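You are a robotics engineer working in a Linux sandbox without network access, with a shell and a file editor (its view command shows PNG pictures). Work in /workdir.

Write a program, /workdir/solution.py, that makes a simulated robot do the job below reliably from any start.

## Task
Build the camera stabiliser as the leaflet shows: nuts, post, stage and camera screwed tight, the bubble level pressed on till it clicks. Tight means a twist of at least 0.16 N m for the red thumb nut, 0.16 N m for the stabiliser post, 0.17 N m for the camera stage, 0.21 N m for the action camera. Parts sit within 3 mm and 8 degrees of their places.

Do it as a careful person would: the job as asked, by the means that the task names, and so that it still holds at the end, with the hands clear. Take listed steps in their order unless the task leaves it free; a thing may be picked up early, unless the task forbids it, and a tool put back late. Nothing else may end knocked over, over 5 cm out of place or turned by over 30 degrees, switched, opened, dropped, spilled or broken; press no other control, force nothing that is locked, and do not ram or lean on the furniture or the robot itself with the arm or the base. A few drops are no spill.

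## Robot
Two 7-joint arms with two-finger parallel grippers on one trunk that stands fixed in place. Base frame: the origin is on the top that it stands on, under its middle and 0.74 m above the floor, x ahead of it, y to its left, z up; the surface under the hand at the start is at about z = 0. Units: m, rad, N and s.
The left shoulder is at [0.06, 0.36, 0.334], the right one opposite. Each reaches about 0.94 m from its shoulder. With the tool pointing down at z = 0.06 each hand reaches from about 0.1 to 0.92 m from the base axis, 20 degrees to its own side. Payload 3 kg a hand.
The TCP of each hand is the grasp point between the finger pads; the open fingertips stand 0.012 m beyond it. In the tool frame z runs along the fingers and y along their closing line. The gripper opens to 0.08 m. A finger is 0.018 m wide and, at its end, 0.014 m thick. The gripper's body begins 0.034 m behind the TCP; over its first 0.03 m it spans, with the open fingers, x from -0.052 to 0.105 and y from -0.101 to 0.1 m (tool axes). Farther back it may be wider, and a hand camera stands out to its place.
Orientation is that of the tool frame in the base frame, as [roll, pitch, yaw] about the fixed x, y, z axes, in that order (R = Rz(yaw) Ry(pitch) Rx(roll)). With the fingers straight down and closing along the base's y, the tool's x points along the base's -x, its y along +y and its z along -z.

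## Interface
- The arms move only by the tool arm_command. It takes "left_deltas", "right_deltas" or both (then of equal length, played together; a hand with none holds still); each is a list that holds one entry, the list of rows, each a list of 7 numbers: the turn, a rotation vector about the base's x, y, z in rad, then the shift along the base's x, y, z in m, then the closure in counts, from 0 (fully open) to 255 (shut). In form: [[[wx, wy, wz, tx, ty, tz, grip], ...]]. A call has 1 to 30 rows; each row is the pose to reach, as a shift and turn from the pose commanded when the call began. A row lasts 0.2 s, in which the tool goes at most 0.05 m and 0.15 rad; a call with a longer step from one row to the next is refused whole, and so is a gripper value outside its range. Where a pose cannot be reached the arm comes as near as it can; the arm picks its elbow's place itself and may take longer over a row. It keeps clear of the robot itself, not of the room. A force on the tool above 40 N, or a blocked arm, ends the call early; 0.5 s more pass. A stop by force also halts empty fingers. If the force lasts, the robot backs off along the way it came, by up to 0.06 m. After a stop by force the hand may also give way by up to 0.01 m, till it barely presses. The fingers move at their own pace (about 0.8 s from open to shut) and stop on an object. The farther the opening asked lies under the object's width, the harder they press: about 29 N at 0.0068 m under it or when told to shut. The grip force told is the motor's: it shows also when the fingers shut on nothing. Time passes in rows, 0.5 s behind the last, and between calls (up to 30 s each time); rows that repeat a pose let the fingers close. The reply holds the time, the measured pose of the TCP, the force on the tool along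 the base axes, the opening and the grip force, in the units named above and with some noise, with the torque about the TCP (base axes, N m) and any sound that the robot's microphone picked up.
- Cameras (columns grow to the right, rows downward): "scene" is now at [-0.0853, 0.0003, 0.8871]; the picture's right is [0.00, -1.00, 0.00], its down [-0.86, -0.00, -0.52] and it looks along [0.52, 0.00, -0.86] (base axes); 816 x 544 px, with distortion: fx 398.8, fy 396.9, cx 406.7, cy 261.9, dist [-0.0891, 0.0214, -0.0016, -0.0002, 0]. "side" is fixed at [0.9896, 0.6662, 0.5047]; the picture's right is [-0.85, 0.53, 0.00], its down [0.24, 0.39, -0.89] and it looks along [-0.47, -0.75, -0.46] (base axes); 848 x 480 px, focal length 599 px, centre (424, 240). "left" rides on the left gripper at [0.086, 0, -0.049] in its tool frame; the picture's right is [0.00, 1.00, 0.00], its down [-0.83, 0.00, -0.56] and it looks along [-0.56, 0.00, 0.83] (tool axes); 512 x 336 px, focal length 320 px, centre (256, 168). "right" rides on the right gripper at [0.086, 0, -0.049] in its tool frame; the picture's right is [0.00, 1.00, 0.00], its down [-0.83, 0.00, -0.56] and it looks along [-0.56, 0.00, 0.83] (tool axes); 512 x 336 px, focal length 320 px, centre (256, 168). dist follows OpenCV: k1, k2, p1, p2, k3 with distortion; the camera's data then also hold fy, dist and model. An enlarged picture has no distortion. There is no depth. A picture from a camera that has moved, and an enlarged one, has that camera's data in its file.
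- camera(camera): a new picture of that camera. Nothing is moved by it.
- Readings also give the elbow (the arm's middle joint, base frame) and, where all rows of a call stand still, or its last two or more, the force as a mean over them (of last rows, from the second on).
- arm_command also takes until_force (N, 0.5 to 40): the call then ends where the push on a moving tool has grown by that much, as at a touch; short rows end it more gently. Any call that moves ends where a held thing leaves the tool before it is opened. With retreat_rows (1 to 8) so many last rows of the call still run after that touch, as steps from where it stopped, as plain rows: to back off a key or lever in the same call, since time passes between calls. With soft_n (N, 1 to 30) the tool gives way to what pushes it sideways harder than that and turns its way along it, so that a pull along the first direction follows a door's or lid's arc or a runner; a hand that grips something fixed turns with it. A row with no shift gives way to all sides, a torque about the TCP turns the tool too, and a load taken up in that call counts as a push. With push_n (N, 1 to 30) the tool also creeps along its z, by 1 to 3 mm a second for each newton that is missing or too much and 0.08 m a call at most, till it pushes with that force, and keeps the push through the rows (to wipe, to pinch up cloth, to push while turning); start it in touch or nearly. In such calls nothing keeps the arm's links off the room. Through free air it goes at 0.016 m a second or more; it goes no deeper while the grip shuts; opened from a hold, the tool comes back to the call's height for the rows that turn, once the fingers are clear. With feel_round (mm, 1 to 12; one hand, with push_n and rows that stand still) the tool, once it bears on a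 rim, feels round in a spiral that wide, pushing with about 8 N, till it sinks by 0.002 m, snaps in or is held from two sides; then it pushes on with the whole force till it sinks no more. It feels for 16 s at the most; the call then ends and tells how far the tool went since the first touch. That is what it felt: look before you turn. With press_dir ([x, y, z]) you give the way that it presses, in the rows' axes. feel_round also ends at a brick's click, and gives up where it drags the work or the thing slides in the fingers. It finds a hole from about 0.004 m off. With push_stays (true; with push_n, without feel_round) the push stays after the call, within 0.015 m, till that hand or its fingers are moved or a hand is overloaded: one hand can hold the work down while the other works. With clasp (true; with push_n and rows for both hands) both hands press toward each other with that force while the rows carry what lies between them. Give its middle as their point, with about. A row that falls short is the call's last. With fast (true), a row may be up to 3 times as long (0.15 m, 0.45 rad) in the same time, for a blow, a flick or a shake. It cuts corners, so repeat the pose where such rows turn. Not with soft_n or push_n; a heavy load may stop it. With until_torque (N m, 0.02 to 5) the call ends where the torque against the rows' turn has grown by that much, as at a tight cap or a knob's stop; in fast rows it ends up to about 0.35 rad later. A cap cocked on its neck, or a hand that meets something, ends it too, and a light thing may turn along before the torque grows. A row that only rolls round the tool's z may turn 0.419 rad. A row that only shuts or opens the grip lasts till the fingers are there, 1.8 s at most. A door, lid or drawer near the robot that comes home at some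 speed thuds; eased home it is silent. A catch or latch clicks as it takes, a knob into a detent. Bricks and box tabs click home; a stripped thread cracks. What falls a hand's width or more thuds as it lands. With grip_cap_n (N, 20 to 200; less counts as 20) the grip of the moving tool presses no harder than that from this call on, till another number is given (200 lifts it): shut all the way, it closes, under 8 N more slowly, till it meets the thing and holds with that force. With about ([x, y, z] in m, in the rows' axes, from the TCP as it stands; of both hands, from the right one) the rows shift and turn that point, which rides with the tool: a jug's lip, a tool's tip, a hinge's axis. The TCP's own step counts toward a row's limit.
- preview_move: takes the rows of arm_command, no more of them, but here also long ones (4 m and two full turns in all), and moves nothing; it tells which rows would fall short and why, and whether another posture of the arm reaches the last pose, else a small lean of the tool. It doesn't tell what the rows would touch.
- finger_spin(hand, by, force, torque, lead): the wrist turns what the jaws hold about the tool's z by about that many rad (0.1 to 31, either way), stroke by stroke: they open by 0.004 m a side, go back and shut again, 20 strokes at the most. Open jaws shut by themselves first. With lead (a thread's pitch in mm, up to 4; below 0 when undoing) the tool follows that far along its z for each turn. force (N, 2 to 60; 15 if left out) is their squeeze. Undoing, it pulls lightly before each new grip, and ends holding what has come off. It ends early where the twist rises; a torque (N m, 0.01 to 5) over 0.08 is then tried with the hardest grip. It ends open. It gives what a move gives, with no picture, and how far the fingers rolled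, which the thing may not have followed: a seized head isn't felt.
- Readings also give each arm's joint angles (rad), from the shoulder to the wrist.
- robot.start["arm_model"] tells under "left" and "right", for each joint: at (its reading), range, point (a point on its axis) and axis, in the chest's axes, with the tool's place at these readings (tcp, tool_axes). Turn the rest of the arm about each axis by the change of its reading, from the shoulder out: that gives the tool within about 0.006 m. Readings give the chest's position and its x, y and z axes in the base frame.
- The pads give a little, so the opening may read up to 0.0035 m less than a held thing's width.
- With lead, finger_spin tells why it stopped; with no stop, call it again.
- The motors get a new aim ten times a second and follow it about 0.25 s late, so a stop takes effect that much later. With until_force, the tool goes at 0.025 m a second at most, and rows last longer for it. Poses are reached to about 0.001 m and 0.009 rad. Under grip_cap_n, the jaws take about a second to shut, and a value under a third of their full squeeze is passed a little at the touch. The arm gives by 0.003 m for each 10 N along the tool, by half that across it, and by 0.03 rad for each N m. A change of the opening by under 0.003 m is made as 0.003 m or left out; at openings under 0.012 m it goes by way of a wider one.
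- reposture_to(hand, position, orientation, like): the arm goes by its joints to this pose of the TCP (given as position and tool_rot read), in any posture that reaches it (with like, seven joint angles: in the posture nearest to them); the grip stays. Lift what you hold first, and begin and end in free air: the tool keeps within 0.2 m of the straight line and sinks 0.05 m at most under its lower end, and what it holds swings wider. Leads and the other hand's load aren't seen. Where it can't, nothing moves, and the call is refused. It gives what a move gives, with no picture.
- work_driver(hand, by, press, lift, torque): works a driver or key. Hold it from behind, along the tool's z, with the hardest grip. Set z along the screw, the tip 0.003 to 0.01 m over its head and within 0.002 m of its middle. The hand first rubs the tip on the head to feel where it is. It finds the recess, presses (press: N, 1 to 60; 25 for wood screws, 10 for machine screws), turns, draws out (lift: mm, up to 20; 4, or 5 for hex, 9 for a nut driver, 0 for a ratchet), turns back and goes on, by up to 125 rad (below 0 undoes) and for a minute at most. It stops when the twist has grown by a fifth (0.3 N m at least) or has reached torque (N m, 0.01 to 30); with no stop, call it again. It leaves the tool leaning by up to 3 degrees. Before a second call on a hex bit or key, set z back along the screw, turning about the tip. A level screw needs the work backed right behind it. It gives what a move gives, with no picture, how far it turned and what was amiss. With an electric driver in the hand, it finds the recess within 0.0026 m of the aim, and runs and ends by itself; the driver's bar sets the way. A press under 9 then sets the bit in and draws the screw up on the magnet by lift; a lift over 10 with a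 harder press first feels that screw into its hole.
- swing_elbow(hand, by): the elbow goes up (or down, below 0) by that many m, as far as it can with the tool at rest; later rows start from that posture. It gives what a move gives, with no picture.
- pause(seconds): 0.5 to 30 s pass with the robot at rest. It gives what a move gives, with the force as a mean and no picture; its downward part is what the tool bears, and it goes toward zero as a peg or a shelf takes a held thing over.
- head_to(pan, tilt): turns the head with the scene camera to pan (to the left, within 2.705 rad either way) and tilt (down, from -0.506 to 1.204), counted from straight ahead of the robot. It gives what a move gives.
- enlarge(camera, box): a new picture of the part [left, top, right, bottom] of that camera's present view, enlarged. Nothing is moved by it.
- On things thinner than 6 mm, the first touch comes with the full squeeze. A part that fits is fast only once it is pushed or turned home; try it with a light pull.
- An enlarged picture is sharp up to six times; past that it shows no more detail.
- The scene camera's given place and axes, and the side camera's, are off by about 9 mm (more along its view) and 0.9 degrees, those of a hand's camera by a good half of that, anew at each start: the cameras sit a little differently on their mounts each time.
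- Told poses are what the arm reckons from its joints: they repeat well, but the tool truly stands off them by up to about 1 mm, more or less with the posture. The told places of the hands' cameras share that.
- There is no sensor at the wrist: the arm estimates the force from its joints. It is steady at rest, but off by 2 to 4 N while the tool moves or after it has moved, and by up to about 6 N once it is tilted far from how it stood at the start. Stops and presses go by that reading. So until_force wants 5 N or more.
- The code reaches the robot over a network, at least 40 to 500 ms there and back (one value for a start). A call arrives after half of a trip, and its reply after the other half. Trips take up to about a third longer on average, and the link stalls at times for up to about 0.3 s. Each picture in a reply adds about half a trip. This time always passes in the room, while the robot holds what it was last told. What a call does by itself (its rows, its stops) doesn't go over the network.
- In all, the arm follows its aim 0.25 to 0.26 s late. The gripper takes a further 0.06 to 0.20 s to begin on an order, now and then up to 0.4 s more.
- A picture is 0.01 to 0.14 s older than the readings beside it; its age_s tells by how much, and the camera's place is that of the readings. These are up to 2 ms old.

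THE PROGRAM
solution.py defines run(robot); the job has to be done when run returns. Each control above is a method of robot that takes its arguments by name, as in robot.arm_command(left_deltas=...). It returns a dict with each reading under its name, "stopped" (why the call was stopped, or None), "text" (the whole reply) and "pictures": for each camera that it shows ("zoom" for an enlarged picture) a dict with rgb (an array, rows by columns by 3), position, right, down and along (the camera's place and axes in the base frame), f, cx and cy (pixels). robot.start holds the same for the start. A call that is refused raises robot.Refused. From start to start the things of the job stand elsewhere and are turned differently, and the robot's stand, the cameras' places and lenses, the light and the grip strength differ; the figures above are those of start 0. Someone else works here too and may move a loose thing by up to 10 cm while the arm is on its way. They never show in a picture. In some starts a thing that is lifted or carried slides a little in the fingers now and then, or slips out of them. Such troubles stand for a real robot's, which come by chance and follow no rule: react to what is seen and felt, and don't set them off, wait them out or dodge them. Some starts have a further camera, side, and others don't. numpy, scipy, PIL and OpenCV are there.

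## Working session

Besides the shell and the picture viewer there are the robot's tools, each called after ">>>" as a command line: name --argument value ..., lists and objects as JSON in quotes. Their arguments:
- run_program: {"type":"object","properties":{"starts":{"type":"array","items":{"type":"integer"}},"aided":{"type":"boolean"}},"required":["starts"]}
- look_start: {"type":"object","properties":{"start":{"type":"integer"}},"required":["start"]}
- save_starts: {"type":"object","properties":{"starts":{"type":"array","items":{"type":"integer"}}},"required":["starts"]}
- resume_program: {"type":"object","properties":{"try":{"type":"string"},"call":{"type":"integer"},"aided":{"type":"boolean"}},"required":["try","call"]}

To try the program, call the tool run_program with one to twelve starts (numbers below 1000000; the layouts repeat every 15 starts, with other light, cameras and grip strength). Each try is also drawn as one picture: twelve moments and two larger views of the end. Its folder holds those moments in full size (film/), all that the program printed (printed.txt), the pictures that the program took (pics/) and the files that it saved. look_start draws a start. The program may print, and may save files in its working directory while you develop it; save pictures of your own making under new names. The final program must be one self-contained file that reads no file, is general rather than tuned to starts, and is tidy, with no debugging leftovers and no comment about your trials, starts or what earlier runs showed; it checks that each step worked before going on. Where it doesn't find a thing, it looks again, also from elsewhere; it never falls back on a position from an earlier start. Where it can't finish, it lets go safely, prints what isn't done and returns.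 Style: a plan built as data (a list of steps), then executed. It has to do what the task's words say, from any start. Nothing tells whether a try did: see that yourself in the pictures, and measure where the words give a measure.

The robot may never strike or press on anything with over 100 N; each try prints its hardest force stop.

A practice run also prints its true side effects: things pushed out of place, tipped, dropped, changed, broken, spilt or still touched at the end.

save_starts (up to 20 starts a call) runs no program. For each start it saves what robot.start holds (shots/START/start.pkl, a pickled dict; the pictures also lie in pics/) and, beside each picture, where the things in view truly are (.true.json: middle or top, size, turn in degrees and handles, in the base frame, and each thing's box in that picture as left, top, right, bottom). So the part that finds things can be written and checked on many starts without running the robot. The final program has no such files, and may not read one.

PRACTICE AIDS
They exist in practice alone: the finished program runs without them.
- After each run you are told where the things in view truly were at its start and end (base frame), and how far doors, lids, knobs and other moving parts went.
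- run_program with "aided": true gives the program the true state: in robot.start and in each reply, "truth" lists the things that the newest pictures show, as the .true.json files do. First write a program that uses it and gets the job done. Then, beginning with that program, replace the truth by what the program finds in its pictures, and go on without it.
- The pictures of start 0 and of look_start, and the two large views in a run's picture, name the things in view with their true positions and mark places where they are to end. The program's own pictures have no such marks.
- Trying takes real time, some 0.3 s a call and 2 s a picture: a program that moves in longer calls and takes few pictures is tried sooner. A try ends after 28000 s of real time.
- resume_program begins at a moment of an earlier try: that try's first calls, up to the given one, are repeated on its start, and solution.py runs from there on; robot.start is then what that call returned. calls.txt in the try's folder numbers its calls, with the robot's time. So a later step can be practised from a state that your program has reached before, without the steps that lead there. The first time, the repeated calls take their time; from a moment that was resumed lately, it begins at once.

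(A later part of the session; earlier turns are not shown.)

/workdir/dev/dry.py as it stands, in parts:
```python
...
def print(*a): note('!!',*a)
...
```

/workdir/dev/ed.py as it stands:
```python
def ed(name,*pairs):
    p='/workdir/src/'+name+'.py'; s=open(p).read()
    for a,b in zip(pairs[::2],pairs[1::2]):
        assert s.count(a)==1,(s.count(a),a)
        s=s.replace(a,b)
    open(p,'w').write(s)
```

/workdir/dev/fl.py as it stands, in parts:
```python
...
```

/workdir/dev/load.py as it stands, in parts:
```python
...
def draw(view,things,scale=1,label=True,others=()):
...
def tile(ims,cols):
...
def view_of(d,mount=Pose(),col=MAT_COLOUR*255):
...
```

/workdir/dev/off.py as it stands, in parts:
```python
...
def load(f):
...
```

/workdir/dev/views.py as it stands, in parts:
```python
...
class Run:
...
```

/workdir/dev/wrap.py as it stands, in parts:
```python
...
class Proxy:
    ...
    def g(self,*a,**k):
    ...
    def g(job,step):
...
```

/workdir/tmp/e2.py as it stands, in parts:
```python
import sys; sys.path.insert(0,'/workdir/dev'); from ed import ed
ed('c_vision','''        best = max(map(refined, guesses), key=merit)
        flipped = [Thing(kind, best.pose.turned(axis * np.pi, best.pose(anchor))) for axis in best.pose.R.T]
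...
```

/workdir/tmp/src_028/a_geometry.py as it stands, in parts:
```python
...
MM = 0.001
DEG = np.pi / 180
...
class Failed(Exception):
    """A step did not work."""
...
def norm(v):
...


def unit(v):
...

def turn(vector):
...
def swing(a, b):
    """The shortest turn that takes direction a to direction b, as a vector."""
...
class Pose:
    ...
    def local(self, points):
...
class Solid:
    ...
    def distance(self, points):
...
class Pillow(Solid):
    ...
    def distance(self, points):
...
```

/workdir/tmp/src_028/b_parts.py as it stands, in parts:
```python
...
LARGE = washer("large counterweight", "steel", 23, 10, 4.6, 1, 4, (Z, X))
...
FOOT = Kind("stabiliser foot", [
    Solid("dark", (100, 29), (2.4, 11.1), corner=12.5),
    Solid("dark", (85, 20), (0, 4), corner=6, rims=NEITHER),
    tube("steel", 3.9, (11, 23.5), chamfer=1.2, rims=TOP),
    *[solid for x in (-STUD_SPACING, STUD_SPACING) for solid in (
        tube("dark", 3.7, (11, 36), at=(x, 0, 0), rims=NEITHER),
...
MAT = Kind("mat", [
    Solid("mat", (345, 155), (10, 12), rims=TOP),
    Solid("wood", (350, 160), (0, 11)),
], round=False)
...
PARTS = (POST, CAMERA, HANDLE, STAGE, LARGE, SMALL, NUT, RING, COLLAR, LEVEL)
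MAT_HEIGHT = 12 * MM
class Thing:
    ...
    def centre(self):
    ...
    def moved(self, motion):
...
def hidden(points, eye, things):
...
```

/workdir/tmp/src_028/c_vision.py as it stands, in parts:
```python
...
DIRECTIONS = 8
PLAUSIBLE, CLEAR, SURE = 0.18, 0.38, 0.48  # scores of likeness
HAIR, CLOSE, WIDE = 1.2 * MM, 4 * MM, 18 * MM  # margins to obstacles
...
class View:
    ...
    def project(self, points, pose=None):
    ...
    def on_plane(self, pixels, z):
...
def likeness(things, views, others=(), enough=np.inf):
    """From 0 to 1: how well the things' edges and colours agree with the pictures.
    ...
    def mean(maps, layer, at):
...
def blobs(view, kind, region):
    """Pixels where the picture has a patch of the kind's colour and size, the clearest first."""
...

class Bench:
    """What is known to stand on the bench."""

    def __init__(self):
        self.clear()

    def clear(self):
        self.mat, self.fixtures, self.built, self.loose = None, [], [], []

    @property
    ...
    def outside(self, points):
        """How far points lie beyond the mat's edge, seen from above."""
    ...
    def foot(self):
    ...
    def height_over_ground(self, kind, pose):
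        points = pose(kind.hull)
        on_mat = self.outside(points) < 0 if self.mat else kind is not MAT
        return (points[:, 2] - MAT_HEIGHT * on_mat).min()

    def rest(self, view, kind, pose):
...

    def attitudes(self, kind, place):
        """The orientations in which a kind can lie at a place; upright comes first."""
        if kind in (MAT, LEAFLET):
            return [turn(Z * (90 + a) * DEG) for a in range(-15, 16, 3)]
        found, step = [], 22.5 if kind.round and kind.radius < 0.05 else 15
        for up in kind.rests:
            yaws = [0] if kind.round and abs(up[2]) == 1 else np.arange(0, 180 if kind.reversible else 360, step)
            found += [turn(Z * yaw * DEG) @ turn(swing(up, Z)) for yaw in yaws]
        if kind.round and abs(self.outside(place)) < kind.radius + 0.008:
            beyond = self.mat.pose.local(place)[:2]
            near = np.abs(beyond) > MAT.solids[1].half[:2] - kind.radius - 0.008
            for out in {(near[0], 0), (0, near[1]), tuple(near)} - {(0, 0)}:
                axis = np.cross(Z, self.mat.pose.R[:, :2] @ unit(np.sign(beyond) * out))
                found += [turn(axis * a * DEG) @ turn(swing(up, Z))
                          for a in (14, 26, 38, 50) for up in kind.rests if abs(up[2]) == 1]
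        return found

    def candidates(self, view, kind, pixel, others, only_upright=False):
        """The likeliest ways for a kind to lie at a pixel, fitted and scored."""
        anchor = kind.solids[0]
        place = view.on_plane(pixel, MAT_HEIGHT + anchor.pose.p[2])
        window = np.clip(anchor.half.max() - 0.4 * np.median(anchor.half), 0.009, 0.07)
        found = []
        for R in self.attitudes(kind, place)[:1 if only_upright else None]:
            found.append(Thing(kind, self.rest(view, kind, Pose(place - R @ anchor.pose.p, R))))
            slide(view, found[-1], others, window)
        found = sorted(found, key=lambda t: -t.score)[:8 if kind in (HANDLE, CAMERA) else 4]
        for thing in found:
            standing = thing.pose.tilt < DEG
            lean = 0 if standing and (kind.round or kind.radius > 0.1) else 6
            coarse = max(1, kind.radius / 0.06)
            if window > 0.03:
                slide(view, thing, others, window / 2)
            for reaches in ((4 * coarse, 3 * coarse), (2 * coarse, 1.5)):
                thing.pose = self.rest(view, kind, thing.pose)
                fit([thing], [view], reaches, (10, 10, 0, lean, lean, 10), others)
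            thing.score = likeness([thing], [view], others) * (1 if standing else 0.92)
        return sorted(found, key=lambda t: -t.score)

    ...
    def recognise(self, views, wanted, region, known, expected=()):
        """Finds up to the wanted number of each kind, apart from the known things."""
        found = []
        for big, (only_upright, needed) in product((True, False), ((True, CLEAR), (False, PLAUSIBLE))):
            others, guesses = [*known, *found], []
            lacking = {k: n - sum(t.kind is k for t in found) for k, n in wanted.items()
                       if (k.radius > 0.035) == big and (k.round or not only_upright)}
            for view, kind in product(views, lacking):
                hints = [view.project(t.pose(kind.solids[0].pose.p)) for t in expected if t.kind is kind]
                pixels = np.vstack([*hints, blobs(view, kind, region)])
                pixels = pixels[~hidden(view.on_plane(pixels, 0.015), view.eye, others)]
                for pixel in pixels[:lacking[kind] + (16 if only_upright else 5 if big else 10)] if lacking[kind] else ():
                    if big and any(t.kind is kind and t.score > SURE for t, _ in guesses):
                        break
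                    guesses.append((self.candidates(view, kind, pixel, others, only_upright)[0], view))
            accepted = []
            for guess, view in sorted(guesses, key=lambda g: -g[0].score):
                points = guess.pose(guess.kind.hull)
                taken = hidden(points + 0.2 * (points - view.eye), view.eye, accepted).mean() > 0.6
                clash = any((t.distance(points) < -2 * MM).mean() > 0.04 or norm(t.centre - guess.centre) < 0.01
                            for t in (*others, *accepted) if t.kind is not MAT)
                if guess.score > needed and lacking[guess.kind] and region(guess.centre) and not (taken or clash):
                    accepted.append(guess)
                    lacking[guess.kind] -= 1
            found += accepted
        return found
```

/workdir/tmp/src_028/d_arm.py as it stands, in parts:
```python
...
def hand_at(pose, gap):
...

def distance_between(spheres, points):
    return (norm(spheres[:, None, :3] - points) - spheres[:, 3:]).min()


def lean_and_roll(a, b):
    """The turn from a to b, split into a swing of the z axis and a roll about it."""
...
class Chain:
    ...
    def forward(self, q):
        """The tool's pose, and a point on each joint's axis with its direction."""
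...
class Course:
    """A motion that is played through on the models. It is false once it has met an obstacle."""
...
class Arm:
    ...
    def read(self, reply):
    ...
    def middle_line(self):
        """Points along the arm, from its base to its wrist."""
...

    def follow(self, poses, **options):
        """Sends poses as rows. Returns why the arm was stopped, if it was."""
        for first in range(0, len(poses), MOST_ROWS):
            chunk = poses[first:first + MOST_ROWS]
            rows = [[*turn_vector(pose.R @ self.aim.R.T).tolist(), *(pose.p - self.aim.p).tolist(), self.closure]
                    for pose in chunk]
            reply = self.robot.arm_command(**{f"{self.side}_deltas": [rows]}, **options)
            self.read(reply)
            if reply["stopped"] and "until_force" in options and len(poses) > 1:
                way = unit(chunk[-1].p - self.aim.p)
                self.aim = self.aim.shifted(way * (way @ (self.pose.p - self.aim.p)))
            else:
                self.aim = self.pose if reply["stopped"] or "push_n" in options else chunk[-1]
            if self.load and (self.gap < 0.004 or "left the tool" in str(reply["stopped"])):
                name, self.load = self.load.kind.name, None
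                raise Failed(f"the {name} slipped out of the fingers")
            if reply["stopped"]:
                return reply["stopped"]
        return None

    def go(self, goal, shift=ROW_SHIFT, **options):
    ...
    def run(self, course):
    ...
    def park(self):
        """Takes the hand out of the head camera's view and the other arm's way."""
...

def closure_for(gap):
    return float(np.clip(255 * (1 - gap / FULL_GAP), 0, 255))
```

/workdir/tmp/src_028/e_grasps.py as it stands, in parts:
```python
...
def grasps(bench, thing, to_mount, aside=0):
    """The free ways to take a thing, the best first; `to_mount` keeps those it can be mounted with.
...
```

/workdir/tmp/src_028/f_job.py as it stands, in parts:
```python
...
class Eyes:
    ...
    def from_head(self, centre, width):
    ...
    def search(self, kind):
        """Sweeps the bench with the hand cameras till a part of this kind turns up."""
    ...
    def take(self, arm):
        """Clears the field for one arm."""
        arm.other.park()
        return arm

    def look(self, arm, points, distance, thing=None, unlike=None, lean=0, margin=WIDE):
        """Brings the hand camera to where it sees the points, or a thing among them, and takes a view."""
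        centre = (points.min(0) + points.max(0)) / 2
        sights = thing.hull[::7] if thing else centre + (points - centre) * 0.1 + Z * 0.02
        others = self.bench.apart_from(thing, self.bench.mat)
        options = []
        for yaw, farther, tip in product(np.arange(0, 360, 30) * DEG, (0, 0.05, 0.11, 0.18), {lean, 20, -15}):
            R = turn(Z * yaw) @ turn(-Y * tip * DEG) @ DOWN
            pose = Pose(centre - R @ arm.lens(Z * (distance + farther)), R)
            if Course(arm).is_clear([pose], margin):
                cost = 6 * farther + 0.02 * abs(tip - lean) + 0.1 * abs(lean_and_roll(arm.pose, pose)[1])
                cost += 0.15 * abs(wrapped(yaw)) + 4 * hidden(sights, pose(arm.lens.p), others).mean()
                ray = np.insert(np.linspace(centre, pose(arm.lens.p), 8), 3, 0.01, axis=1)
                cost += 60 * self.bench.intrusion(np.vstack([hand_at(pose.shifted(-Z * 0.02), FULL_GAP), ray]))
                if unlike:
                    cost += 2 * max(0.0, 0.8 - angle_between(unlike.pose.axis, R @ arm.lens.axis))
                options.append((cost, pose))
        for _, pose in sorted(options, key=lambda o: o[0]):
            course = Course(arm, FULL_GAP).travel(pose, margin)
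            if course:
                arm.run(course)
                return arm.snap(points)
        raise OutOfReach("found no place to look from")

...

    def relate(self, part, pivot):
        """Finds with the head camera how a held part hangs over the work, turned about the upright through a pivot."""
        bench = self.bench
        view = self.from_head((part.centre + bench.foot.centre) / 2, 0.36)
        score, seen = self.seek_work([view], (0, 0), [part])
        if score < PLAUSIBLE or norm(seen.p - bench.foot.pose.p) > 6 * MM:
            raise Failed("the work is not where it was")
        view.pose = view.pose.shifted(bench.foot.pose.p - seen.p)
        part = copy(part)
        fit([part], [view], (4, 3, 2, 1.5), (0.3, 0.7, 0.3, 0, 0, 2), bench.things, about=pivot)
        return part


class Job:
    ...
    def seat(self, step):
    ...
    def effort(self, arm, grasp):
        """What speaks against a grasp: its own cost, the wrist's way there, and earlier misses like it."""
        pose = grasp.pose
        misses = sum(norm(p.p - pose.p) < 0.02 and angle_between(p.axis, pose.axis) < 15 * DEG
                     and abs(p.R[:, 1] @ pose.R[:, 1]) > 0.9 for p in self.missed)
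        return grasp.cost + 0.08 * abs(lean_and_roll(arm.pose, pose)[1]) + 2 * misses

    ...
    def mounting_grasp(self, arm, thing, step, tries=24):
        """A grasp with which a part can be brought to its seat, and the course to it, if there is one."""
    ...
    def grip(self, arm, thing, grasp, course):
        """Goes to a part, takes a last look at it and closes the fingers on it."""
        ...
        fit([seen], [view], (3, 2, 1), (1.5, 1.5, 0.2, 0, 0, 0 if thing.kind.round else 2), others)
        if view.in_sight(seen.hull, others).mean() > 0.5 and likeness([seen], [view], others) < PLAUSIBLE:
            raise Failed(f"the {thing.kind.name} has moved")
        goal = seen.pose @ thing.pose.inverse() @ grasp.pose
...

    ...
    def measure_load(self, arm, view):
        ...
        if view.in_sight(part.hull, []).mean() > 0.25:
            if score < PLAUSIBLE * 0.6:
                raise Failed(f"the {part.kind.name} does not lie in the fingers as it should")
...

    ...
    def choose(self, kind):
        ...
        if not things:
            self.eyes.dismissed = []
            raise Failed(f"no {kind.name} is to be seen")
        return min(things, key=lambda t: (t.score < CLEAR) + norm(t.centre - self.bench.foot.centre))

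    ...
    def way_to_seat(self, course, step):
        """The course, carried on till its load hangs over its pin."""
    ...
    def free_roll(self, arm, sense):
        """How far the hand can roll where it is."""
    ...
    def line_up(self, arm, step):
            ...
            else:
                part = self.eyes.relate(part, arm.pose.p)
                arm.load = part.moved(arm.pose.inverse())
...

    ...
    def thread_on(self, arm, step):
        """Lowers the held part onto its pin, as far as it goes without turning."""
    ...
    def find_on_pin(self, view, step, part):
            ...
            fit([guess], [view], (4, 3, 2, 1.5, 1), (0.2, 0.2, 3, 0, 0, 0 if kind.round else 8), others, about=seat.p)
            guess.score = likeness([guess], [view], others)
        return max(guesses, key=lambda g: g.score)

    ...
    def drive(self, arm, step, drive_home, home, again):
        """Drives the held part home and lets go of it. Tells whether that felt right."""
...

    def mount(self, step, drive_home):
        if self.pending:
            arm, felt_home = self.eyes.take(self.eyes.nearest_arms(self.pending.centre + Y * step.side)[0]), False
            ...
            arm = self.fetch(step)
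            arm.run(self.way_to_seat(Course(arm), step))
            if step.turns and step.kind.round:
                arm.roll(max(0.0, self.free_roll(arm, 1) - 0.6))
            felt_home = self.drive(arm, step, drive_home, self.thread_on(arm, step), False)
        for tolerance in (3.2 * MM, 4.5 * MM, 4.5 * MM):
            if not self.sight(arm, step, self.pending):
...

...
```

```bash
cd /workdir && python dev/fl.py 028_start71 707 724 200 | grep -v "^[0-9]* work 0" | head -30; cat dev/rests.py dev/off.py dev/survey.py; python - <<'E'
import cv2,glob,numpy as np
fs=sorted(glob.glob('/workdir/runs/028_start71/v0711*')+glob.glob('/workdir/runs/028_start71/v072[0-4]*examine*'))
ims=[cv2.imread(f) for f in fs][:4]
while len(ims)<4: ims.append(ims[0]*0)
cv2.imwrite('/workdir/tmp/m.jpg',np.vstack([np.hstack(ims[:2]),np.hstack(ims[2:])]))
print(fs)
E
```

```text
707 height 0.1 True gimbal handle [495.5 0.1 148.1] yaw 90.2 tilt 3.5 s0.57 | err [-0.7 0.2 -0.4] true yaw 90.0 tilt 4 foot foot [496.1 0.1 12.] yaw 88.6 tilt 0.0 s0.00 | err [0.1 0.1 -0.1] true yaw 89.0 
707 === STEP 15 put on the collar wall 2230
707 > fetch 
707 > examine left top collar
708 . l n11 g0 p [613.9 311.7 126.7] yaw -0.0 tilt 0.4 F [0.3, 1.0, 0.1] gap 80.0 gf 0 el 0.60 q [0. 0.3 0.1 2.2 -0. 0.6 0.1] 
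710 . l n13 g0 p [635.1 308.6 93.6] yaw -89.9 tilt 0.5 F [-0.6, 0.0, -0.2] gap 80.0 gf 0 el 0.58 q [-0.3 0.5 0.3 2.1 -0.3 0.6 -1.3] 
711 FAILED the two views of the top collar do not agree
711 FAILED the two views of the top collar do not agree
711 > free_hands
712 . l n1 g0 p [635. 308.6 93.6] yaw -89.8 tilt 0.5 F [-0.5, -0.1, -0.1] gap 80.0 gf 0 el 0.58 q 
713 . l n3 g0 p [634.9 308.8 148.5] yaw -89.8 tilt 0.5 F [-0.4, 1.1, -0.5] gap 80.0 gf 0 el 0.60 q 
713 > survey
714 . l n6 g0 p [634.9 308.1 380.4] yaw -89.8 tilt 0.5 F [-0.4, 0.1, -0.7] gap 80.0 gf 0 el 0.64 q 
715 . l repo n1 g0 p [359.3 620.7 360.1] yaw 34.3 tilt 0.1 F [1.0, -1.0, -0.4] gap 80.0 gf 0 el 0.65 q 
718 === STEP 15 put on the collar wall 2250
718 > fetch 
718 > examine left top collar
719 . l n12 g0 p [596.5 262.2 125.9] yaw 0.3 tilt 0.1 F [0.2, 1.6, -0.4] gap 80.0 gf 0 el 0.61 q [0.1 0.3 0.1 2.2 -0. 0.6 0.2] 
721 . l n13 g0 p [618.5 261.7 93.2] yaw 90.0 tilt 0.3 F [0.4, 0.2, -0.3] gap 80.0 gf 0 el 0.58 q [0.4 0.4 -0.2 2.2 0.2 0.6 1.6] 
722 top collar [617.7 261.1 12.] yaw 178.6 tilt 0.0 s0.63 | err [-0.3 0.1 -0.5] true yaw -22.0 tilt 0
722 > grip left top collar 
723 . l n30 g127 p [617.4 261.1 83.2] yaw -148.8 tilt 0.2 F [-0.7, 0.2, 0.1] gap 40.0 gf 0 el 0.57 q [-0.4 0.5 0.6 2.1 -0.5 0.6 -2.1] 
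724 . l n7 g127 p [617.4 260.9 81.] yaw 163.7 tilt 0.3 F [0.3, 1.6, -2.3] gap 40.0 gf 0 el 0.56 q 
LIB=1
exec(open('/workdir/dev/dry.py').read())
import warnings; warnings.simplefilter('ignore')
rng=np.random.default_rng(int(sys.argv[2]) if len(sys.argv)>2 else 0)
def upto(run,k):
    f='runs/%s/state%02d.txt'%(run,k); start(f); J.to_do=list(PLAN[k:]); return J
if sys.argv[1]=='handle':
  for run in ('024_start51','024_start52','024_start48'):
    for off in (8,-8,25):
        upto(run,19); h=[t for t in J.bench.built if t.kind is HANDLE][0]; h.pose=upright(h.pose.p,J.bench.foot.pose.yaw+off*DEG)@HANDLE.hanging
        def slide(view,t,*a): t.score=1-abs(wrapped(t.pose.yaw-h.pose.yaw))*.01
        _f=Job.find_on_pin; Job.find_on_pin=lambda s,v,st,p:Thing(p.kind,p.pose,.5)
        t0=time.time(); ok=J.attempt(J.to_do[0]); print_(*OUT,off,ok,'%.1f'%(wrapped(h.pose.yaw-J.bench.foot.pose.yaw)/DEG),'cpu %.0f'%(time.time()-t0),flush=True)
else:
  K={'nut':(NUT,9),'large':(LARGE,4),'post':(POST,11),'ring':(RING,12),'handle2':(HANDLE,13),'collar':(COLLAR,15),'stage':(STAGE,16),'camera':(CAMERA,17),'level':(LEVEL,18)}
  for name in sys.argv[1].split(','):
    kind,k=K[name]
    for up in kind.rests:
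      if kind is POST and up[2]==1: continue
      for rep in range(1):
        upto(rng.choice(['024_start51','024_start52','024_start48']),k); b=J.bench
        ts=[t for t in b.loose if t.kind is kind]; t=ts[0]; b.loose=[u for u in b.loose if u is t or u.kind is not kind]
        for _ in range(200):
            p=b.foot.pose.p+np.r_[rng.uniform(-.13,.13),rng.uniform(-.3,.3),0]; t.pose=Pose(p,turn(Z*rng.uniform(0,6.28))@turn(swing(up,Z))); t.pose=t.pose.shifted(-Z*b.height_over_ground(kind,t.pose))
            if min(u.distance(t.hull).min() for u in b.apart_from(t,b.mat))>.004: break
        note(name,up.round(1),(t.centre-b.foot.pose.p).round(2)); t0=time.time(); st=J.to_do[0]
        try: J.fetch(st); note('OK')
        except Failed as e: note('FAILED',e)
        print_(*OUT[1:],'cpu %.0f'%(time.time()-t0),flush=True)
exec(open('/workdir/dev/load.py').read())
KINDS={k.name:k for k in (*PARTS,FOOT,PEG,PIN,MAT,LEAFLET)}
class Fake:
    class Refused(Exception): pass
def ik(arm,q,pose,n=30):
    q=np.array(q,float)
    for p in line(arm.chain.forward(q)[0],pose,.02,.05):
        for _ in range(3):
            tool,points,axes=arm.chain.forward(q); J=np.vstack([np.cross(axes,tool.p-points).T,axes.T])
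            Ji=J.T@np.linalg.inv(J@J.T+1e-6*np.eye(6)); q=q+Ji@np.r_[p.p-tool.p,turn_vector(p.R@tool.R.T)]+(np.eye(7)-Ji@J)@(-.01*q*[1,0,1,0,1,0,0])*(_==0)
    return q
def at_berth(a):
    a.q=ik(a,REST_POSTURE,a.berth); a.pose=a.aim=a.berth; a.gap=.08
def load(f):
    st=eval(open(f).read()); r=Fake(); r.start=st['start']
    for p in r.start['pictures'].values(): p['rgb']=np.zeros(p['rgb'],'u1')
    job=Job(r,PLAN); b=job.bench; T=lambda ts:[Thing(KINDS[n],Pose(p,R),s) for n,p,R,s in ts]
    b.mat,=T(st['mat']); b.fixtures,b.built,b.loose=T(st['fixtures']),T(st['built']),T(st['loose']); job.to_do=job.to_do[-st['left']:]
    for a in job.arms: at_berth(a)
    return job
exec(open('/workdir/dev/load.py').read())
class Replay:
    class Refused(Exception): pass
    def __init__(s,run):
        s.P=pics(run); s.start=pickle.load(open('/workdir/shots/0/start.pkl','rb'))
        k=max(i for i,d in enumerate(s.P[:8]) if 'scene' in d['file']); s.P=s.P[k:]
    def pic(s): d=s.P.pop(0); return {**d,'rgb':cv2.imread(d['file'])[...,::-1]}
    def head_to(s,**k): pass
    def camera(s,camera): return {'pictures':{camera:s.pic()}}
    def enlarge(s,**k): return {'pictures':{'zoom':s.pic()}}
Arm.park=lambda s:None
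for run in sys.argv[1:]:
    lay=int(run.split('start')[-1])%15
    T={(t['name'],tuple(t['centre'])):t for f in glob.glob('/workdir/shots/%d/pics/*.true.json'%lay) for t in json.load(open(f))['things']}.values()
    J=Job(Replay(run),PLAN); t0=time.time(); J.eyes.first_survey(); bad=[]; sc=[]
    off=J.bench.foot.centre-([u['centre'] for u in T if u['name']==FOOT.name]+[J.bench.foot.centre])[0]
    for t in J.bench.loose:
        e=min([norm(t.centre-off-u['centre']) for u in T if u['name']==t.kind.name]+[9]); sc.append(t.score)
        if e>.012: bad.append('%s@%d,%d s%.2f e%d'%(t.kind.name,*t.centre[:2]*1000,t.score,e*1000))
    print(run,'n',len(J.bench.loose),'min %.2f'%min(sc),'lack',[k.name for k in J.eyes.lacking()],bad,'peg',[((t.pose.p-J.bench.foot.pose.p)*1000).round() for t in J.bench.fixtures[1:]],{t.kind.name[:4]:round(float(t.score),2) for t in J.bench.things if t.kind.radius>.035},'%.0fs'%(time.time()-t0),flush=True)
['/workdir/runs/028_start71/v0711_147_failed_examine.jpg', '/workdir/runs/028_start71/v0711_148_failed_examine.jpg', '/workdir/runs/028_start71/v0722_152_examine.jpg', '/workdir/runs/028_start71/v0722_153_examine.jpg']
```

View /workdir/tmp/m.jpg

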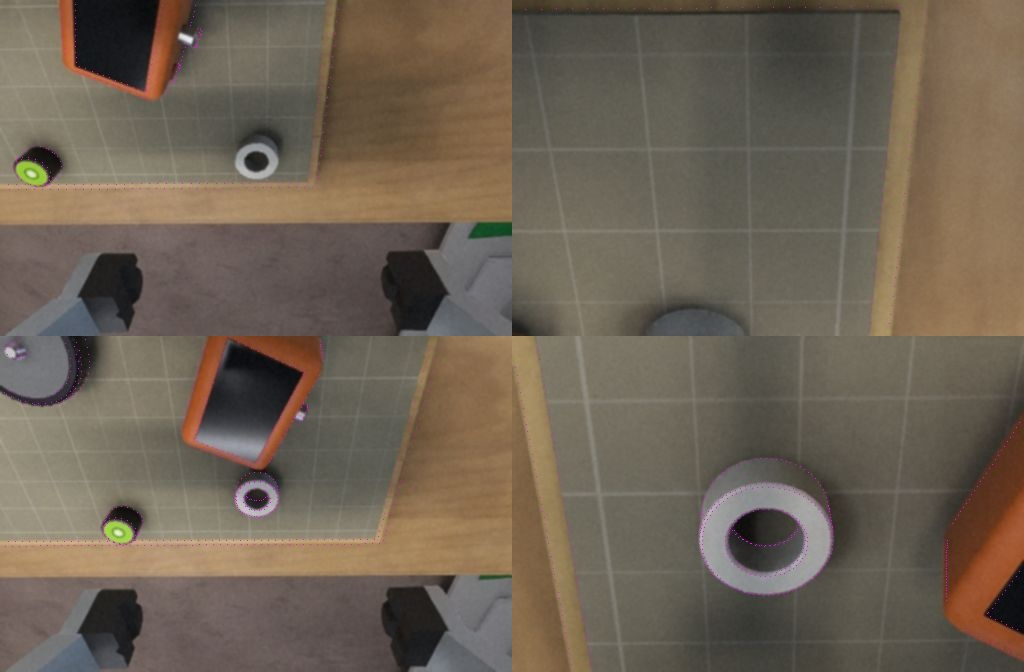

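```bash
cd /workdir && cat dev/dry.py; cat > tmp/el.py <<'E'
exec(open('/workdir/dev/off.py').read())
import re
J=load('runs/028_start79/state02.txt'); vals=[]
for f in sorted(glob.glob('runs/028_*/log.txt')):
    ctx=''
    for l in open(f):
        m=re.match(r' *\d+ +[\d.]+ +> (\w+)',l)
        if m: ctx=m[1]
        m=re.search(r'\. (\w) .* q \[([^]]*)\]',l)
        if m:
            a=J.arms[m[1]=='l']; q=np.array(m[2].split(),float); s,e,w=a.chain.forward(q)[1][1:6:2]
            vals.append((ctx,abs((e-s)@unit(np.cross(w-s,Z)))))
for c in sorted({c for c,_ in vals}):
    v=np.array([x for k,x in vals if k==c]); print(c,len(v),np.percentile(v,[50,75,90,97,100]).round(3)*1000)
E
python tmp/el.py
```

```text
exec(open('/workdir/dev/off.py').read())
import traceback
def fit(*a,**k): return Pose()
def likeness(*a,**k): return .5
def slide(view,t,*a): t.score=1-abs(t.pose.p[2])*.1-abs(wrapped(t.pose.yaw-(J.pending or t).pose.yaw))*.01
class V:
    def in_sight(s,p,o): return np.ones(len(p),bool)
def snap(s,p):
    v=V(); v.tool=s.pose; v.pose=s.pose@s.lens; v.eye=v.pose.p; return v
Arm.snap=snap
def examine(s,arm,t):
    f=s.look(arm,around(t.centre,.12),.17+1.5*t.kind.radius,t); s.look(arm,around(t.centre,.03),.13+1.5*t.kind.radius,t,f)
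    if t.pose.tilt<4*DEG: t.pose=t.pose.turned(swing(t.pose.axis,Z),t.centre)
    t.pose=t.pose.shifted(-Z*s.bench.height_over_ground(t.kind,t.pose)*(t.pose.p[2]<.05))
Eyes.examine=examine; Eyes.calibrate=lambda s,a:None
def survey(s):
    for a in s.arms: a.park()
Eyes.relate=lambda s,p,v:p; Eyes.survey=survey; Eyes.search=lambda s,k:None
OUT=[]
def note(*a): OUT.append(' '.join(map(str,a)))
_g=Job.grip
def grip(s,arm,t,g,c):
    s.robot.width=g.width-.001; s.robot.rolled=0; note(arm.side[0]+':%s@%d,%d/t%.0f lean%.0f m%.0f'%(t.kind.name.split()[-1][:4],*t.centre[:2]*1000,t.pose.tilt/DEG,angle_between(g.pose.axis,-Z)/DEG,g.margin*1000)) if VERB or t.pose.tilt>.9 or g.margin<.01 or t.kind is HANDLE else 0
    return _g(s,arm,t,g,c)
Job.grip=grip
_l=Job.lay_down
def lay_down(s,arm):
    _l(s,arm); t=s.bench.loose[-1]; note('-> %d,%d/t%.0f'%(*t.centre[:2]*1000,t.pose.tilt/DEG))
Job.lay_down=lay_down
_t=Job.thread_on
def thread_on(s,arm,st):
    if st.kind is HANDLE: note('[handle yaw %.0f tool %s]'%(wrapped(arm.load.moved(arm.pose).pose.yaw-s.bench.foot.pose.yaw)/DEG,arm.pose.axis.round(1)))
    return _t(s,arm,st)
Job.thread_on=thread_on
def reply(a,stopped=None):
    return {a.side+'_position':a.true.p,a.side+'_tool_rot':Rotation.from_matrix(a.true.R).as_euler('xyz'),a.side+'_joint angles':a.tq,a.side+'_finger_gap':a.tgap,a.side+'_wrist_force':[0,0,-20],a.side+'_ft_torque':[0,0,.3*(a.tgap==getattr(J.robot,'width',0) and J.robot.rolled>J.to_do[0].turns*2*np.pi>0)],'text':'click','stopped':stopped}
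def arm_command(s,**k):
    a=next(a for a in J.arms if a.side+'_deltas' in k); base=a.true; stopped=None
    for r in k[a.side+'_deltas'][0]:
        p=Pose(base.p+r[3:6],turn(r[:3])@base.R); roll=lean_and_roll(a.true,p)[1]
        if 'until_torque' in k:
            s.rolled+=roll
            if s.rolled>J.to_do[0].turns*2*np.pi>0: stopped='torque'; break
        a.tq=ik(a,a.tq,p); a.true=p; a.low=min(a.low,a.chain.forward(a.tq)[1][3][2])
        if ((a.tq<a.chain.range[:,0])|(a.tq>a.chain.range[:,1])).any() and not OUT[-1].startswith('LIMIT'): note('LIMIT',a.tq.round(1),p.p.round(2))
        a.tgap=s.width if r[6]==255 else .08*(1-r[6]/255)
    return reply(a,stopped)
def reposture_to(s,hand,**k):
    a=next(a for a in J.arms if a.side==hand); a.tq=ik(a,REST_POSTURE,a.berth); a.true=a.berth; return reply(a)
Fake.arm_command=arm_command; Fake.reposture_to=reposture_to
VERB='-v' in sys.argv
print_=print
def print(*a): note('!!',*a)
def start(f):
    global J
    J=load(f); OUT.clear(); note(f.split('/')[1])
    for a in J.arms: a.tgap=.08; a.low=1; a.read(J.robot.reposture_to(hand=a.side))
    return J
if __name__=='__main__' and not globals().get('LIB'):
  for f in [a for a in sys.argv[1:] if a[0]!='-']:
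    start(f); t0=time.time()
    try: J.carry_out()
    except Exception: note(traceback.format_exc())
    print_(*OUT,'| left',len(J.to_do),'elbow %.2f %.2f'%tuple(a.low for a in J.arms),'cpu %.0f'%(time.time()-t0),flush=True)
calibrate 73 [42. 60. 67. 74. 75.]
examine 450 [ 26.  73. 130. 208. 298.]
grip 316 [ 25.  66. 122. 187. 257.]
lay_down 57 [ 34. 104. 203. 231. 286.]
line_up 46 [ 36.  77. 129. 167. 196.]
push_to_click 21 [ 55.  86. 148. 200. 200.]
search 10 [29. 52. 61. 73. 78.]
sight 95 [ 23.  53. 139. 201. 210.]
turn_tight 593 [ 65. 121. 163. 223. 266.]
```

```bash
cd /workdir && python - <<'E'
import sys; sys.path.insert(0,'/workdir/dev')
from ed import ed
ed('c_vision',
'PLAUSIBLE, CLEAR, SURE = 0.18, 0.38, 0.48  # scores of likeness',
'FAINT, PLAUSIBLE, CLEAR, SURE = 0.11, 0.18, 0.38, 0.48  # scores of likeness',
'''        points = pose(kind.hull)
        on_mat = self.outside(points) < 0 if self.mat else kind is not MAT
        return (points[:, 2] - MAT_HEIGHT * on_mat).min()
''','''        """How far a thing is over the table, the mat or, being a part, the foot's plate."""
        points, plate = pose(kind.hull), FOOT.solids[0]
        ground = MAT_HEIGHT * (ramp(-self.outside(points)) if self.mat else kind is not MAT)
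        if self.built and kind in PARTS:
            on_plate = ramp(-plate.distance(self.foot.pose.local(points) * (1, 1, 0) + plate.pose.p))
            ground = ground + (plate.pose.p[2] + plate.half[2]) * on_plate
        return (points[:, 2] - ground).min()
''',
'''class Bench:
''','''def ramp(inward):
    """From 0 at an edge to 1 a little way inside it."""
    return np.clip(inward / CLOSE, 0, 1)


class Bench:
''',
'''    def attitudes(self, kind, place):
''','''    def slopes(self, kind, place, others):
        """The level directions in which a part at a place may slope down from something that it leans on."""
        ways, leans = np.array([turn(Z * a * DEG) @ X for a in range(0, 360, 30)]), False
        for height in (0.5 * MAT_HEIGHT, 1.5 * MAT_HEIGHT):
            ends = np.r_[place[:2], height] + np.array([-ways, ways]) * (kind.radius + CLOSE)
            behind, ahead = np.any([np.zeros(ends.shape[:2]), *(t.distance(ends) < CLOSE for t in others)], axis=0)
            leans |= behind & ~ahead
        return ways[leans]

    def attitudes(self, kind, place, others):
''',
'''        if kind.round and abs(self.outside(place)) < kind.radius + 0.008:
            beyond = self.mat.pose.local(place)[:2]
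            near = np.abs(beyond) > MAT.solids[1].half[:2] - kind.radius - 0.008
            for out in {(near[0], 0), (0, near[1]), tuple(near)} - {(0, 0)}:
                axis = np.cross(Z, self.mat.pose.R[:, :2] @ unit(np.sign(beyond) * out))
                found += [turn(axis * a * DEG) @ turn(swing(up, Z))
                          for a in (14, 26, 38, 50) for up in kind.rests if abs(up[2]) == 1]
        return found
''','''        if kind.round and kind.radius < 0.05:
            for way, up in product(self.slopes(kind, place, others), [up for up in kind.rests if abs(up[2]) == 1]):
                found += [turn(np.cross(Z, way) * a * DEG) @ turn(swing(up, Z)) for a in (14, 26, 38, 50, 64)]
        return found
''',
'self.attitudes(kind, place)[:1','self.attitudes(kind, place, others)[:1',
'''                pixels = pixels[~hidden(view.on_plane(pixels, 0.015), view.eye, others)]
''','''                covering = [t for t in others if t.kind is not FOOT or only_upright]
                pixels = pixels[~hidden(view.on_plane(pixels, 0.015), view.eye, covering)]
''')
ed('d_arm',
'''def distance_between(spheres, points):
''','''class Bulk:
    """Spheres that block the view."""

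    def __init__(self, spheres):
        self.centres, self.radii = spheres[:, :3], spheres[:, 3]

    def blocks(self, points, eye):
        along = unit(points - eye) @ (self.centres - eye).T
        in_line = norm(self.centres - eye) ** 2 - along ** 2 < self.radii ** 2
        return (in_line & (along < norm(points - eye)[:, None])).any(1)


def distance_between(spheres, points):
''',
'''    def follow(self, poses, **options):
''','''    def bulk(self):
        return Bulk(np.vstack([hand_at(self.pose, self.gap), np.insert(self.middle_line(), 3, 0.07, axis=1)]))

    def roll_to(self, pose):
        """How far the wrist has to roll to a pose: the long way round if it has no room for the short one."""
        roll = lean_and_roll(self.pose, pose)[1]
        end = self.q[6] + roll * np.sign(self.chain.axes[6] @ self.chain.tool.axis)
        return abs(roll) if self.chain.range[6, 0] < end < self.chain.range[6, 1] else 2 * np.pi - abs(roll)

    def follow(self, poses, **options):
''',
'''

def closure_for(gap):''','''
    def unwind(self):
        """Parks the empty hand if the elbow has wandered far to one side, as it does over long rolls."""
        shoulder, elbow, wrist = self.chain.forward(self.q)[1][1:6:2]
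        if abs((elbow - shoulder) @ unit(np.cross(wrist - shoulder, Z))) > 0.15:
            self.park()


def closure_for(gap):''')
ed('f_job',
'''        arm.other.park()
        return arm
''','''        arm.other.park()
        arm.unwind()
        return arm
''',
'0.1 * abs(lean_and_roll(arm.pose, pose)[1])\n','0.1 * arm.roll_to(pose)\n',
'0.08 * abs(lean_and_roll(arm.pose, pose)[1]) + 2 * misses','0.08 * arm.roll_to(pose) + 2 * misses',
'''    def relate(self, part, pivot):
        """Finds with the head camera how a held part hangs over the work, turned about the upright through a pivot."""
        bench = self.bench
        view = self.from_head((part.centre + bench.foot.centre) / 2, 0.36)
''','''    def relate(self, arm, part):
        """Finds with the head camera how a held part hangs over the work."""
        bench = self.bench
        view = self.from_head((part.centre + bench.foot.centre) / 2, 0.36)
        view.in_the_way = [arm.bulk()]
''',
'bench.things, about=pivot)','bench.things, about=arm.pose.p)',
'self.eyes.relate(part, arm.pose.p)','self.eyes.relate(arm, part)',
'likeness([seen], [view], others) < PLAUSIBLE:\n            raise Failed(f"the {thing.kind.name} has moved")',
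'likeness([seen], [view], others) < FAINT:\n            raise Failed(f"the {thing.kind.name} has moved")',
'score < PLAUSIBLE * 0.6:','score < FAINT:',
'''                    continue
                way = self.mounting_grasp(arm, thing, step)
''','''                    continue
                arm.unwind()
                way = self.mounting_grasp(arm, thing, step)
''',
'''            self.eyes.dismissed = []
            raise Failed(f"no''','''            self.eyes.dismissed, self.bench.loose = [], []
            raise Failed(f"no''',
'''            guess.score = likeness([guess], [view], others)
        return max(guesses''','''            guess.score = likeness([guess], [view], others) * (guess.pose.p[2] > seat.p[2] - 5 * MM)
        return max(guesses''',
'''    def mount(self, step, drive_home):
''','''    def bring(self, arm, step):
        """Carries the held part to its pin and sets it on. If it is lost over the pin, it may have fallen onto it."""
        try:
            arm.run(self.way_to_seat(Course(arm), step))
            if step.turns and step.kind.round:
                arm.roll(max(0.0, self.free_roll(arm, 1) - 0.6))
            return self.thread_on(arm, step)
        except Slipped as slip:
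            if norm((slip.part.pose.p - self.seat(step).p)[:2]) < 0.02:
                self.pending, self.turned = Thing(step.kind, self.seat(step)), 0.0
                self.bench.built.append(self.pending)
            raise

    def mount(self, step, drive_home):
''',
'''            arm.run(self.way_to_seat(Course(arm), step))
            if step.turns and step.kind.round:
                arm.roll(max(0.0, self.free_roll(arm, 1) - 0.6))
            felt_home = self.drive(arm, step, drive_home, self.thread_on(arm, step), False)
''','''            felt_home = self.drive(arm, step, drive_home, self.bring(arm, step), False)
''')
ed('d_arm','''                name, self.load = self.load.kind.name, None
                raise Failed(f"the {name} slipped out of the fingers")
''','''                part, self.load = self.load.moved(self.pose), None
                raise Slipped(part)
''')
E
sed -n 1,60p src/a_geometry.py; cat dev/load.py
```

```text
"""Builds the camera stabiliser from the loose parts on the bench.

The head camera finds the parts, the hand cameras measure them against edge models, and every
move is first played through on a model of the arm and the bench. PLAN lists the steps.
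Lengths are in metres, except in the drawings of the parts, which are in millimetres.
"""
from collections import Counter
from contextlib import contextmanager, suppress
from copy import copy
from dataclasses import dataclass
from functools import cached_property, lru_cache
from itertools import islice, product, takewhile

import cv2
import numpy as np
from scipy.spatial.transform import Rotation

MM = 0.001
DEG = np.pi / 180
X, Y, Z = np.eye(3)


class Failed(Exception):
    """A step did not work."""


class OutOfReach(Failed):
    """An arm has no free way to where it should go."""


# ---------------------------------------------------------------------------- geometry

def norm(v):
    return np.sqrt((v * v).sum(-1))


def unit(v):
    return v / np.maximum(norm(v), 1e-12)[..., None]


def turn(vector):
    return cv2.Rodrigues(np.asarray(vector, float))[0]


def turn_vector(R):
    return Rotation.from_matrix(R).as_rotvec()


def angle_between(a, b):
    return np.arccos(np.clip(a @ b, -1, 1))


def wrapped(angle, period=2 * np.pi):
    return (angle + period / 2) % period - period / 2


def swing(a, b):
    """The shortest turn that takes direction a to direction b, as a vector."""
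    axis = np.cross(a, b)
    return angle_between(a, b) * (unit(axis) if norm(axis) > 1e-9 else X)
import glob,os,pickle,sys,time
os.environ['OMP_NUM_THREADS']=os.environ['OPENBLAS_NUM_THREADS']='1'
exec(compile(''.join(open(f).read() for f in sorted(glob.glob('/workdir/src/[a-z]_*.py'))),'/workdir/tmp/all.py','exec'))
open('/workdir/tmp/all.py','w').write(''.join(open(f).read() for f in sorted(glob.glob('/workdir/src/[a-z]_*.py'))))
np.set_printoptions(precision=3,suppress=True,linewidth=200); cv2.setNumThreads(1)
def draw(view,things,scale=1,label=True,others=()):
    im=cv2.resize(view.rgb[...,::-1].clip(0,255).astype('u1'),None,fx=scale,fy=scale,interpolation=cv2.INTER_CUBIC)
    for t in things:
        P,T=t.outline(view.eye,max(2.5*view.scale(t.centre)/scale,.5*MM)); P=P[view.in_sight(P,[o for o in (*things,*others) if o is not t])]
        for u in (view.project(P)+.5)*scale-.5: cv2.circle(im,(int(round(u[0])),int(round(u[1]))),0,(255,0,255),-1)
        u=view.project(t.centre)*scale
        if label and abs(u).max()<1e4: cv2.putText(im,'%s %.2f'%(t.kind.name[:5],t.score),(int(u[0])+15,int(u[1])-12),0,.4,(255,255,0),1)
    return im
def tile(ims,cols):
    ims=list(ims); h=max(i.shape[0] for i in ims); w=max(i.shape[1] for i in ims)
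    ims=[np.pad(i,((0,h-i.shape[0]),(0,w-i.shape[1]),(0,0))) for i in ims]
    while len(ims)%cols: ims.append(np.zeros_like(ims[0]))
    return np.vstack([np.hstack(ims[i:i+cols]) for i in range(0,len(ims),cols)])
import json
def pics(run):
    out=[]
    for f in sorted(glob.glob(run+'/pics/*.json'),key=lambda f:int(os.path.basename(f).split('_')[0])):
        d=json.load(open(f))
        if 'position' in d: d['file']=f[:-5]+'.png'; out.append(d)
    return out
def view_of(d,mount=Pose(),col=MAT_COLOUR*255):
    return View({**d,'rgb':cv2.imread(d['file'])[...,::-1]},mount,np.array(col))
```

```bash
cd /workdir && python - <<'E'
import sys; sys.path.insert(0,'/workdir/dev')
from ed import ed
ed('a_geometry','''    """An arm has no free way to where it should go."""
''','''    """An arm has no free way to where it should go."""


class Slipped(Failed):
    """A held part has left the fingers."""

    def __init__(self, part):
        super().__init__(f"the {part.kind.name} slipped out of the fingers")
        self.part = part
''')
E
cat > tmp/lean.py <<'E'
exec(open('/workdir/dev/views.py').read())
R=Run('028_start70'); f=R.run+'/state05.txt'; st=eval(open(f).read()); J=load(f); b=J.bench
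b.loose=[t for t in b.loose if t.kind is not LARGE]
hm,hc=Pose(*st['cams'][2][0]),st['cams'][2][1]
ims=[]
for calls in ([143,144],[153,154],[163,164]):
    vs=[view_of(R.pic[n],hm,hc) for n in calls]; t0=time.time()
    found=b.recognise(vs,{LARGE:1},b.in_area,b.things)
    print(calls,[(t.centre.round(3),round(t.pose.tilt/DEG),round(t.score,2)) for t in found],'%.0fs'%(time.time()-t0))
ims.append(draw(vs[0],found+b.built))
v=R.view(176); t=found[0]
f2=b.recognise([v],{LARGE:1},lambda p:norm((p-t.centre)[...,:2])<.115,b.things,[t])
print([(t.centre.round(3),round(t.pose.tilt/DEG),round(t.score,2)) for t in f2])
ims.append(draw(v,f2+b.built,1.6))
cv2.imwrite('tmp/m.jpg',tile(ims,2))
b.loose+=f2
for m in (True,False): print([(round(g.margin*1000),round(g.cost,2)) for g in grasps(b,f2[0],m)][:6])
E
python tmp/lean.py
```

```text
[143, 144] [(array([0.257, 0.431, 0.023]), 93, np.float64(0.2))] 3s
[153, 154] [(array([0.259, 0.433, 0.023]), 93, np.float64(0.2))] 2s
[163, 164] [(array([ 0.261, -0.429,  0.023]), 89, np.float64(0.21))] 2s
[]Traceback (most recent call last):
  File "/workdir/tmp/lean.py", line 17, in <module>
    for m in (True,False): print([(round(g.margin*1000),round(g.cost,2)) for g in grasps(b,f2[0],m)][:6])
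                                                                                           ~~^^^
IndexError: list index out of range
```

View /workdir/tmp/m.jpg

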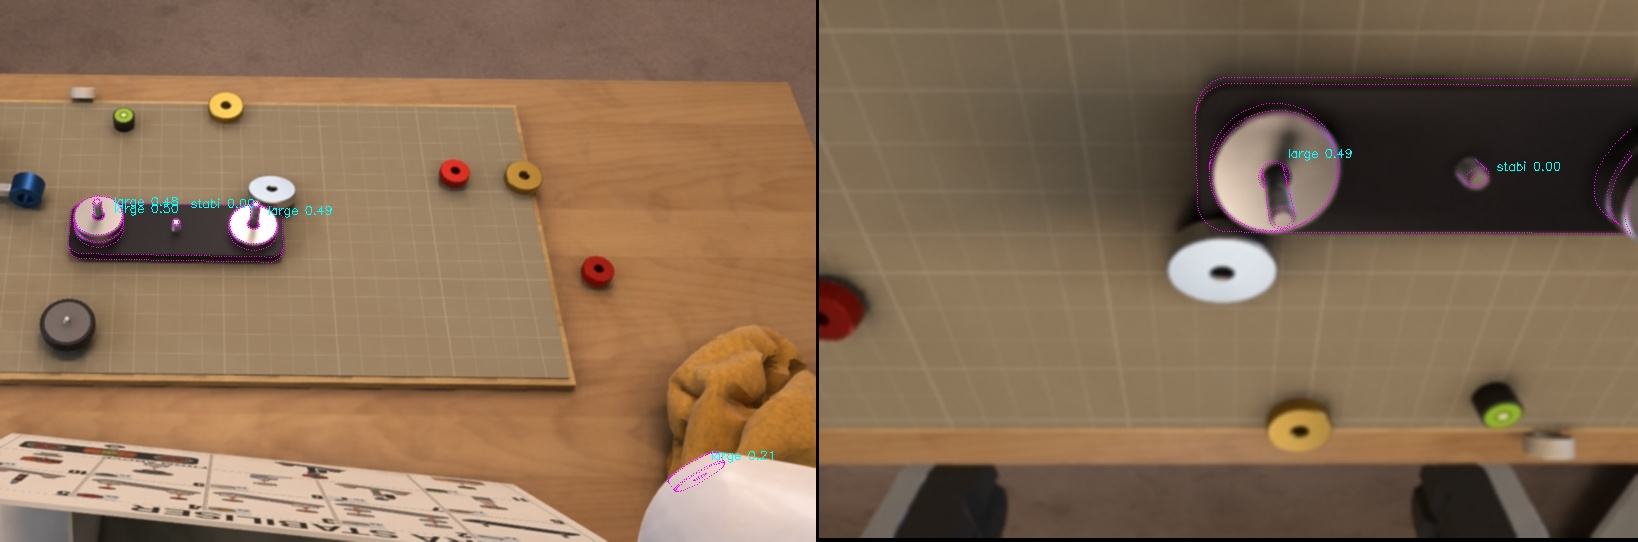

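```bash
cd /workdir && cat > tmp/lean2.py <<'E'
exec(open('/workdir/tmp/lean.py').read().split('ims=[]')[0])
v=view_of(R.pic[163],hm,hc); true=np.array([.538,-.091,.024]); ims=[]
for v in (v,R.view(176)):
    px=blobs(v,LARGE,b.in_area); print(v.project(true).round(), [(i,p.round()) for i,p in enumerate(px) if norm(p-v.project(true))<40], len(px))
    p=min(px,key=lambda p:norm(p-v.project(true))); print(hidden(v.on_plane(p[None],.015),v.eye,b.things), b.slopes(LARGE,v.on_plane(p,.017),b.things).round(1).tolist())
    cs=b.candidates(v,LARGE,p,b.things)
    for c in cs: print(c.centre,round(c.pose.tilt/DEG),c.pose.axis.round(2),round(c.score,2),[(t.kind.name,(t.distance(c.hull)<-2*MM).mean().round(2)) for t in b.built])
    u=v.project(true).astype(int)*3; ims.append(draw(v,cs[:1],3)[u[1]-200:u[1]+200,u[0]-250:u[0]+250])
cv2.imwrite('tmp/m.jpg',tile(ims,2))
E
python tmp/lean2.py; ls runs/028_start70/pics | grep -c true
```

```text
[271. 193.] [(2, array([252., 220.]))] 12
[ True] [[1.0, 0.0, 0.0], [0.9, 0.5, 0.0], [0.9, -0.5, 0.0]]
[ 0.492 -0.072  0.035] 20 [ 0.33 -0.1   0.94] 0.26 [('stabiliser foot', np.float64(0.0)), ('large counterweight', np.float64(0.0)), ('large counterweight', np.float64(0.15)), ('large counterweight', np.float64(0.0))]
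[ 0.492 -0.072  0.035] 21 [ 0.35 -0.04  0.93] 0.26 [('stabiliser foot', np.float64(0.0)), ('large counterweight', np.float64(0.0)), ('large counterweight', np.float64(0.12)), ('large counterweight', np.float64(0.0))]
[ 0.492 -0.072  0.036] 20 [ 0.32 -0.11  0.94] 0.25 [('stabiliser foot', np.float64(0.0)), ('large counterweight', np.float64(0.0)), ('large counterweight', np.float64(0.18)), ('large counterweight', np.float64(0.0))]
[ 0.493 -0.072  0.035] 21 [0.35 0.05 0.93] 0.25 [('stabiliser foot', np.float64(0.0)), ('large counterweight', np.float64(0.0)), ('large counterweight', np.float64(0.13)), ('large counterweight', np.float64(0.0))]
[251. 164.] [] 7
[ True] [[1.0, 0.0, 0.0], [0.9, -0.5, 0.0]]
[ 0.494 -0.072  0.03 ] 2 [0.03 0.03 1.  ] 0.49 [('stabiliser foot', np.float64(0.0)), ('large counterweight', np.float64(0.0)), ('large counterweight', np.float64(0.0)), ('large counterweight', np.float64(0.0))]
[ 0.495 -0.072  0.032] 15 [0.26 0.04 0.97] 0.28 [('stabiliser foot', np.float64(0.0)), ('large counterweight', np.float64(0.0)), ('large counterweight', np.float64(0.1)), ('large counterweight', np.float64(0.0))]
[ 0.494 -0.072  0.035] 17 [ 0.29 -0.04  0.96] 0.23 [('stabiliser foot', np.float64(0.0)), ('large counterweight', np.float64(0.0)), ('large counterweight', np.float64(0.11)), ('large counterweight', np.float64(0.0))]
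[ 0.493 -0.072  0.035] 19 [0.32 0.05 0.95] 0.21 [('stabiliser foot', np.float64(0.0)), ('large counterweight', np.float64(0.0)), ('large counterweight', np.float64(0.1)), ('large counterweight', np.float64(0.0))]
0
```

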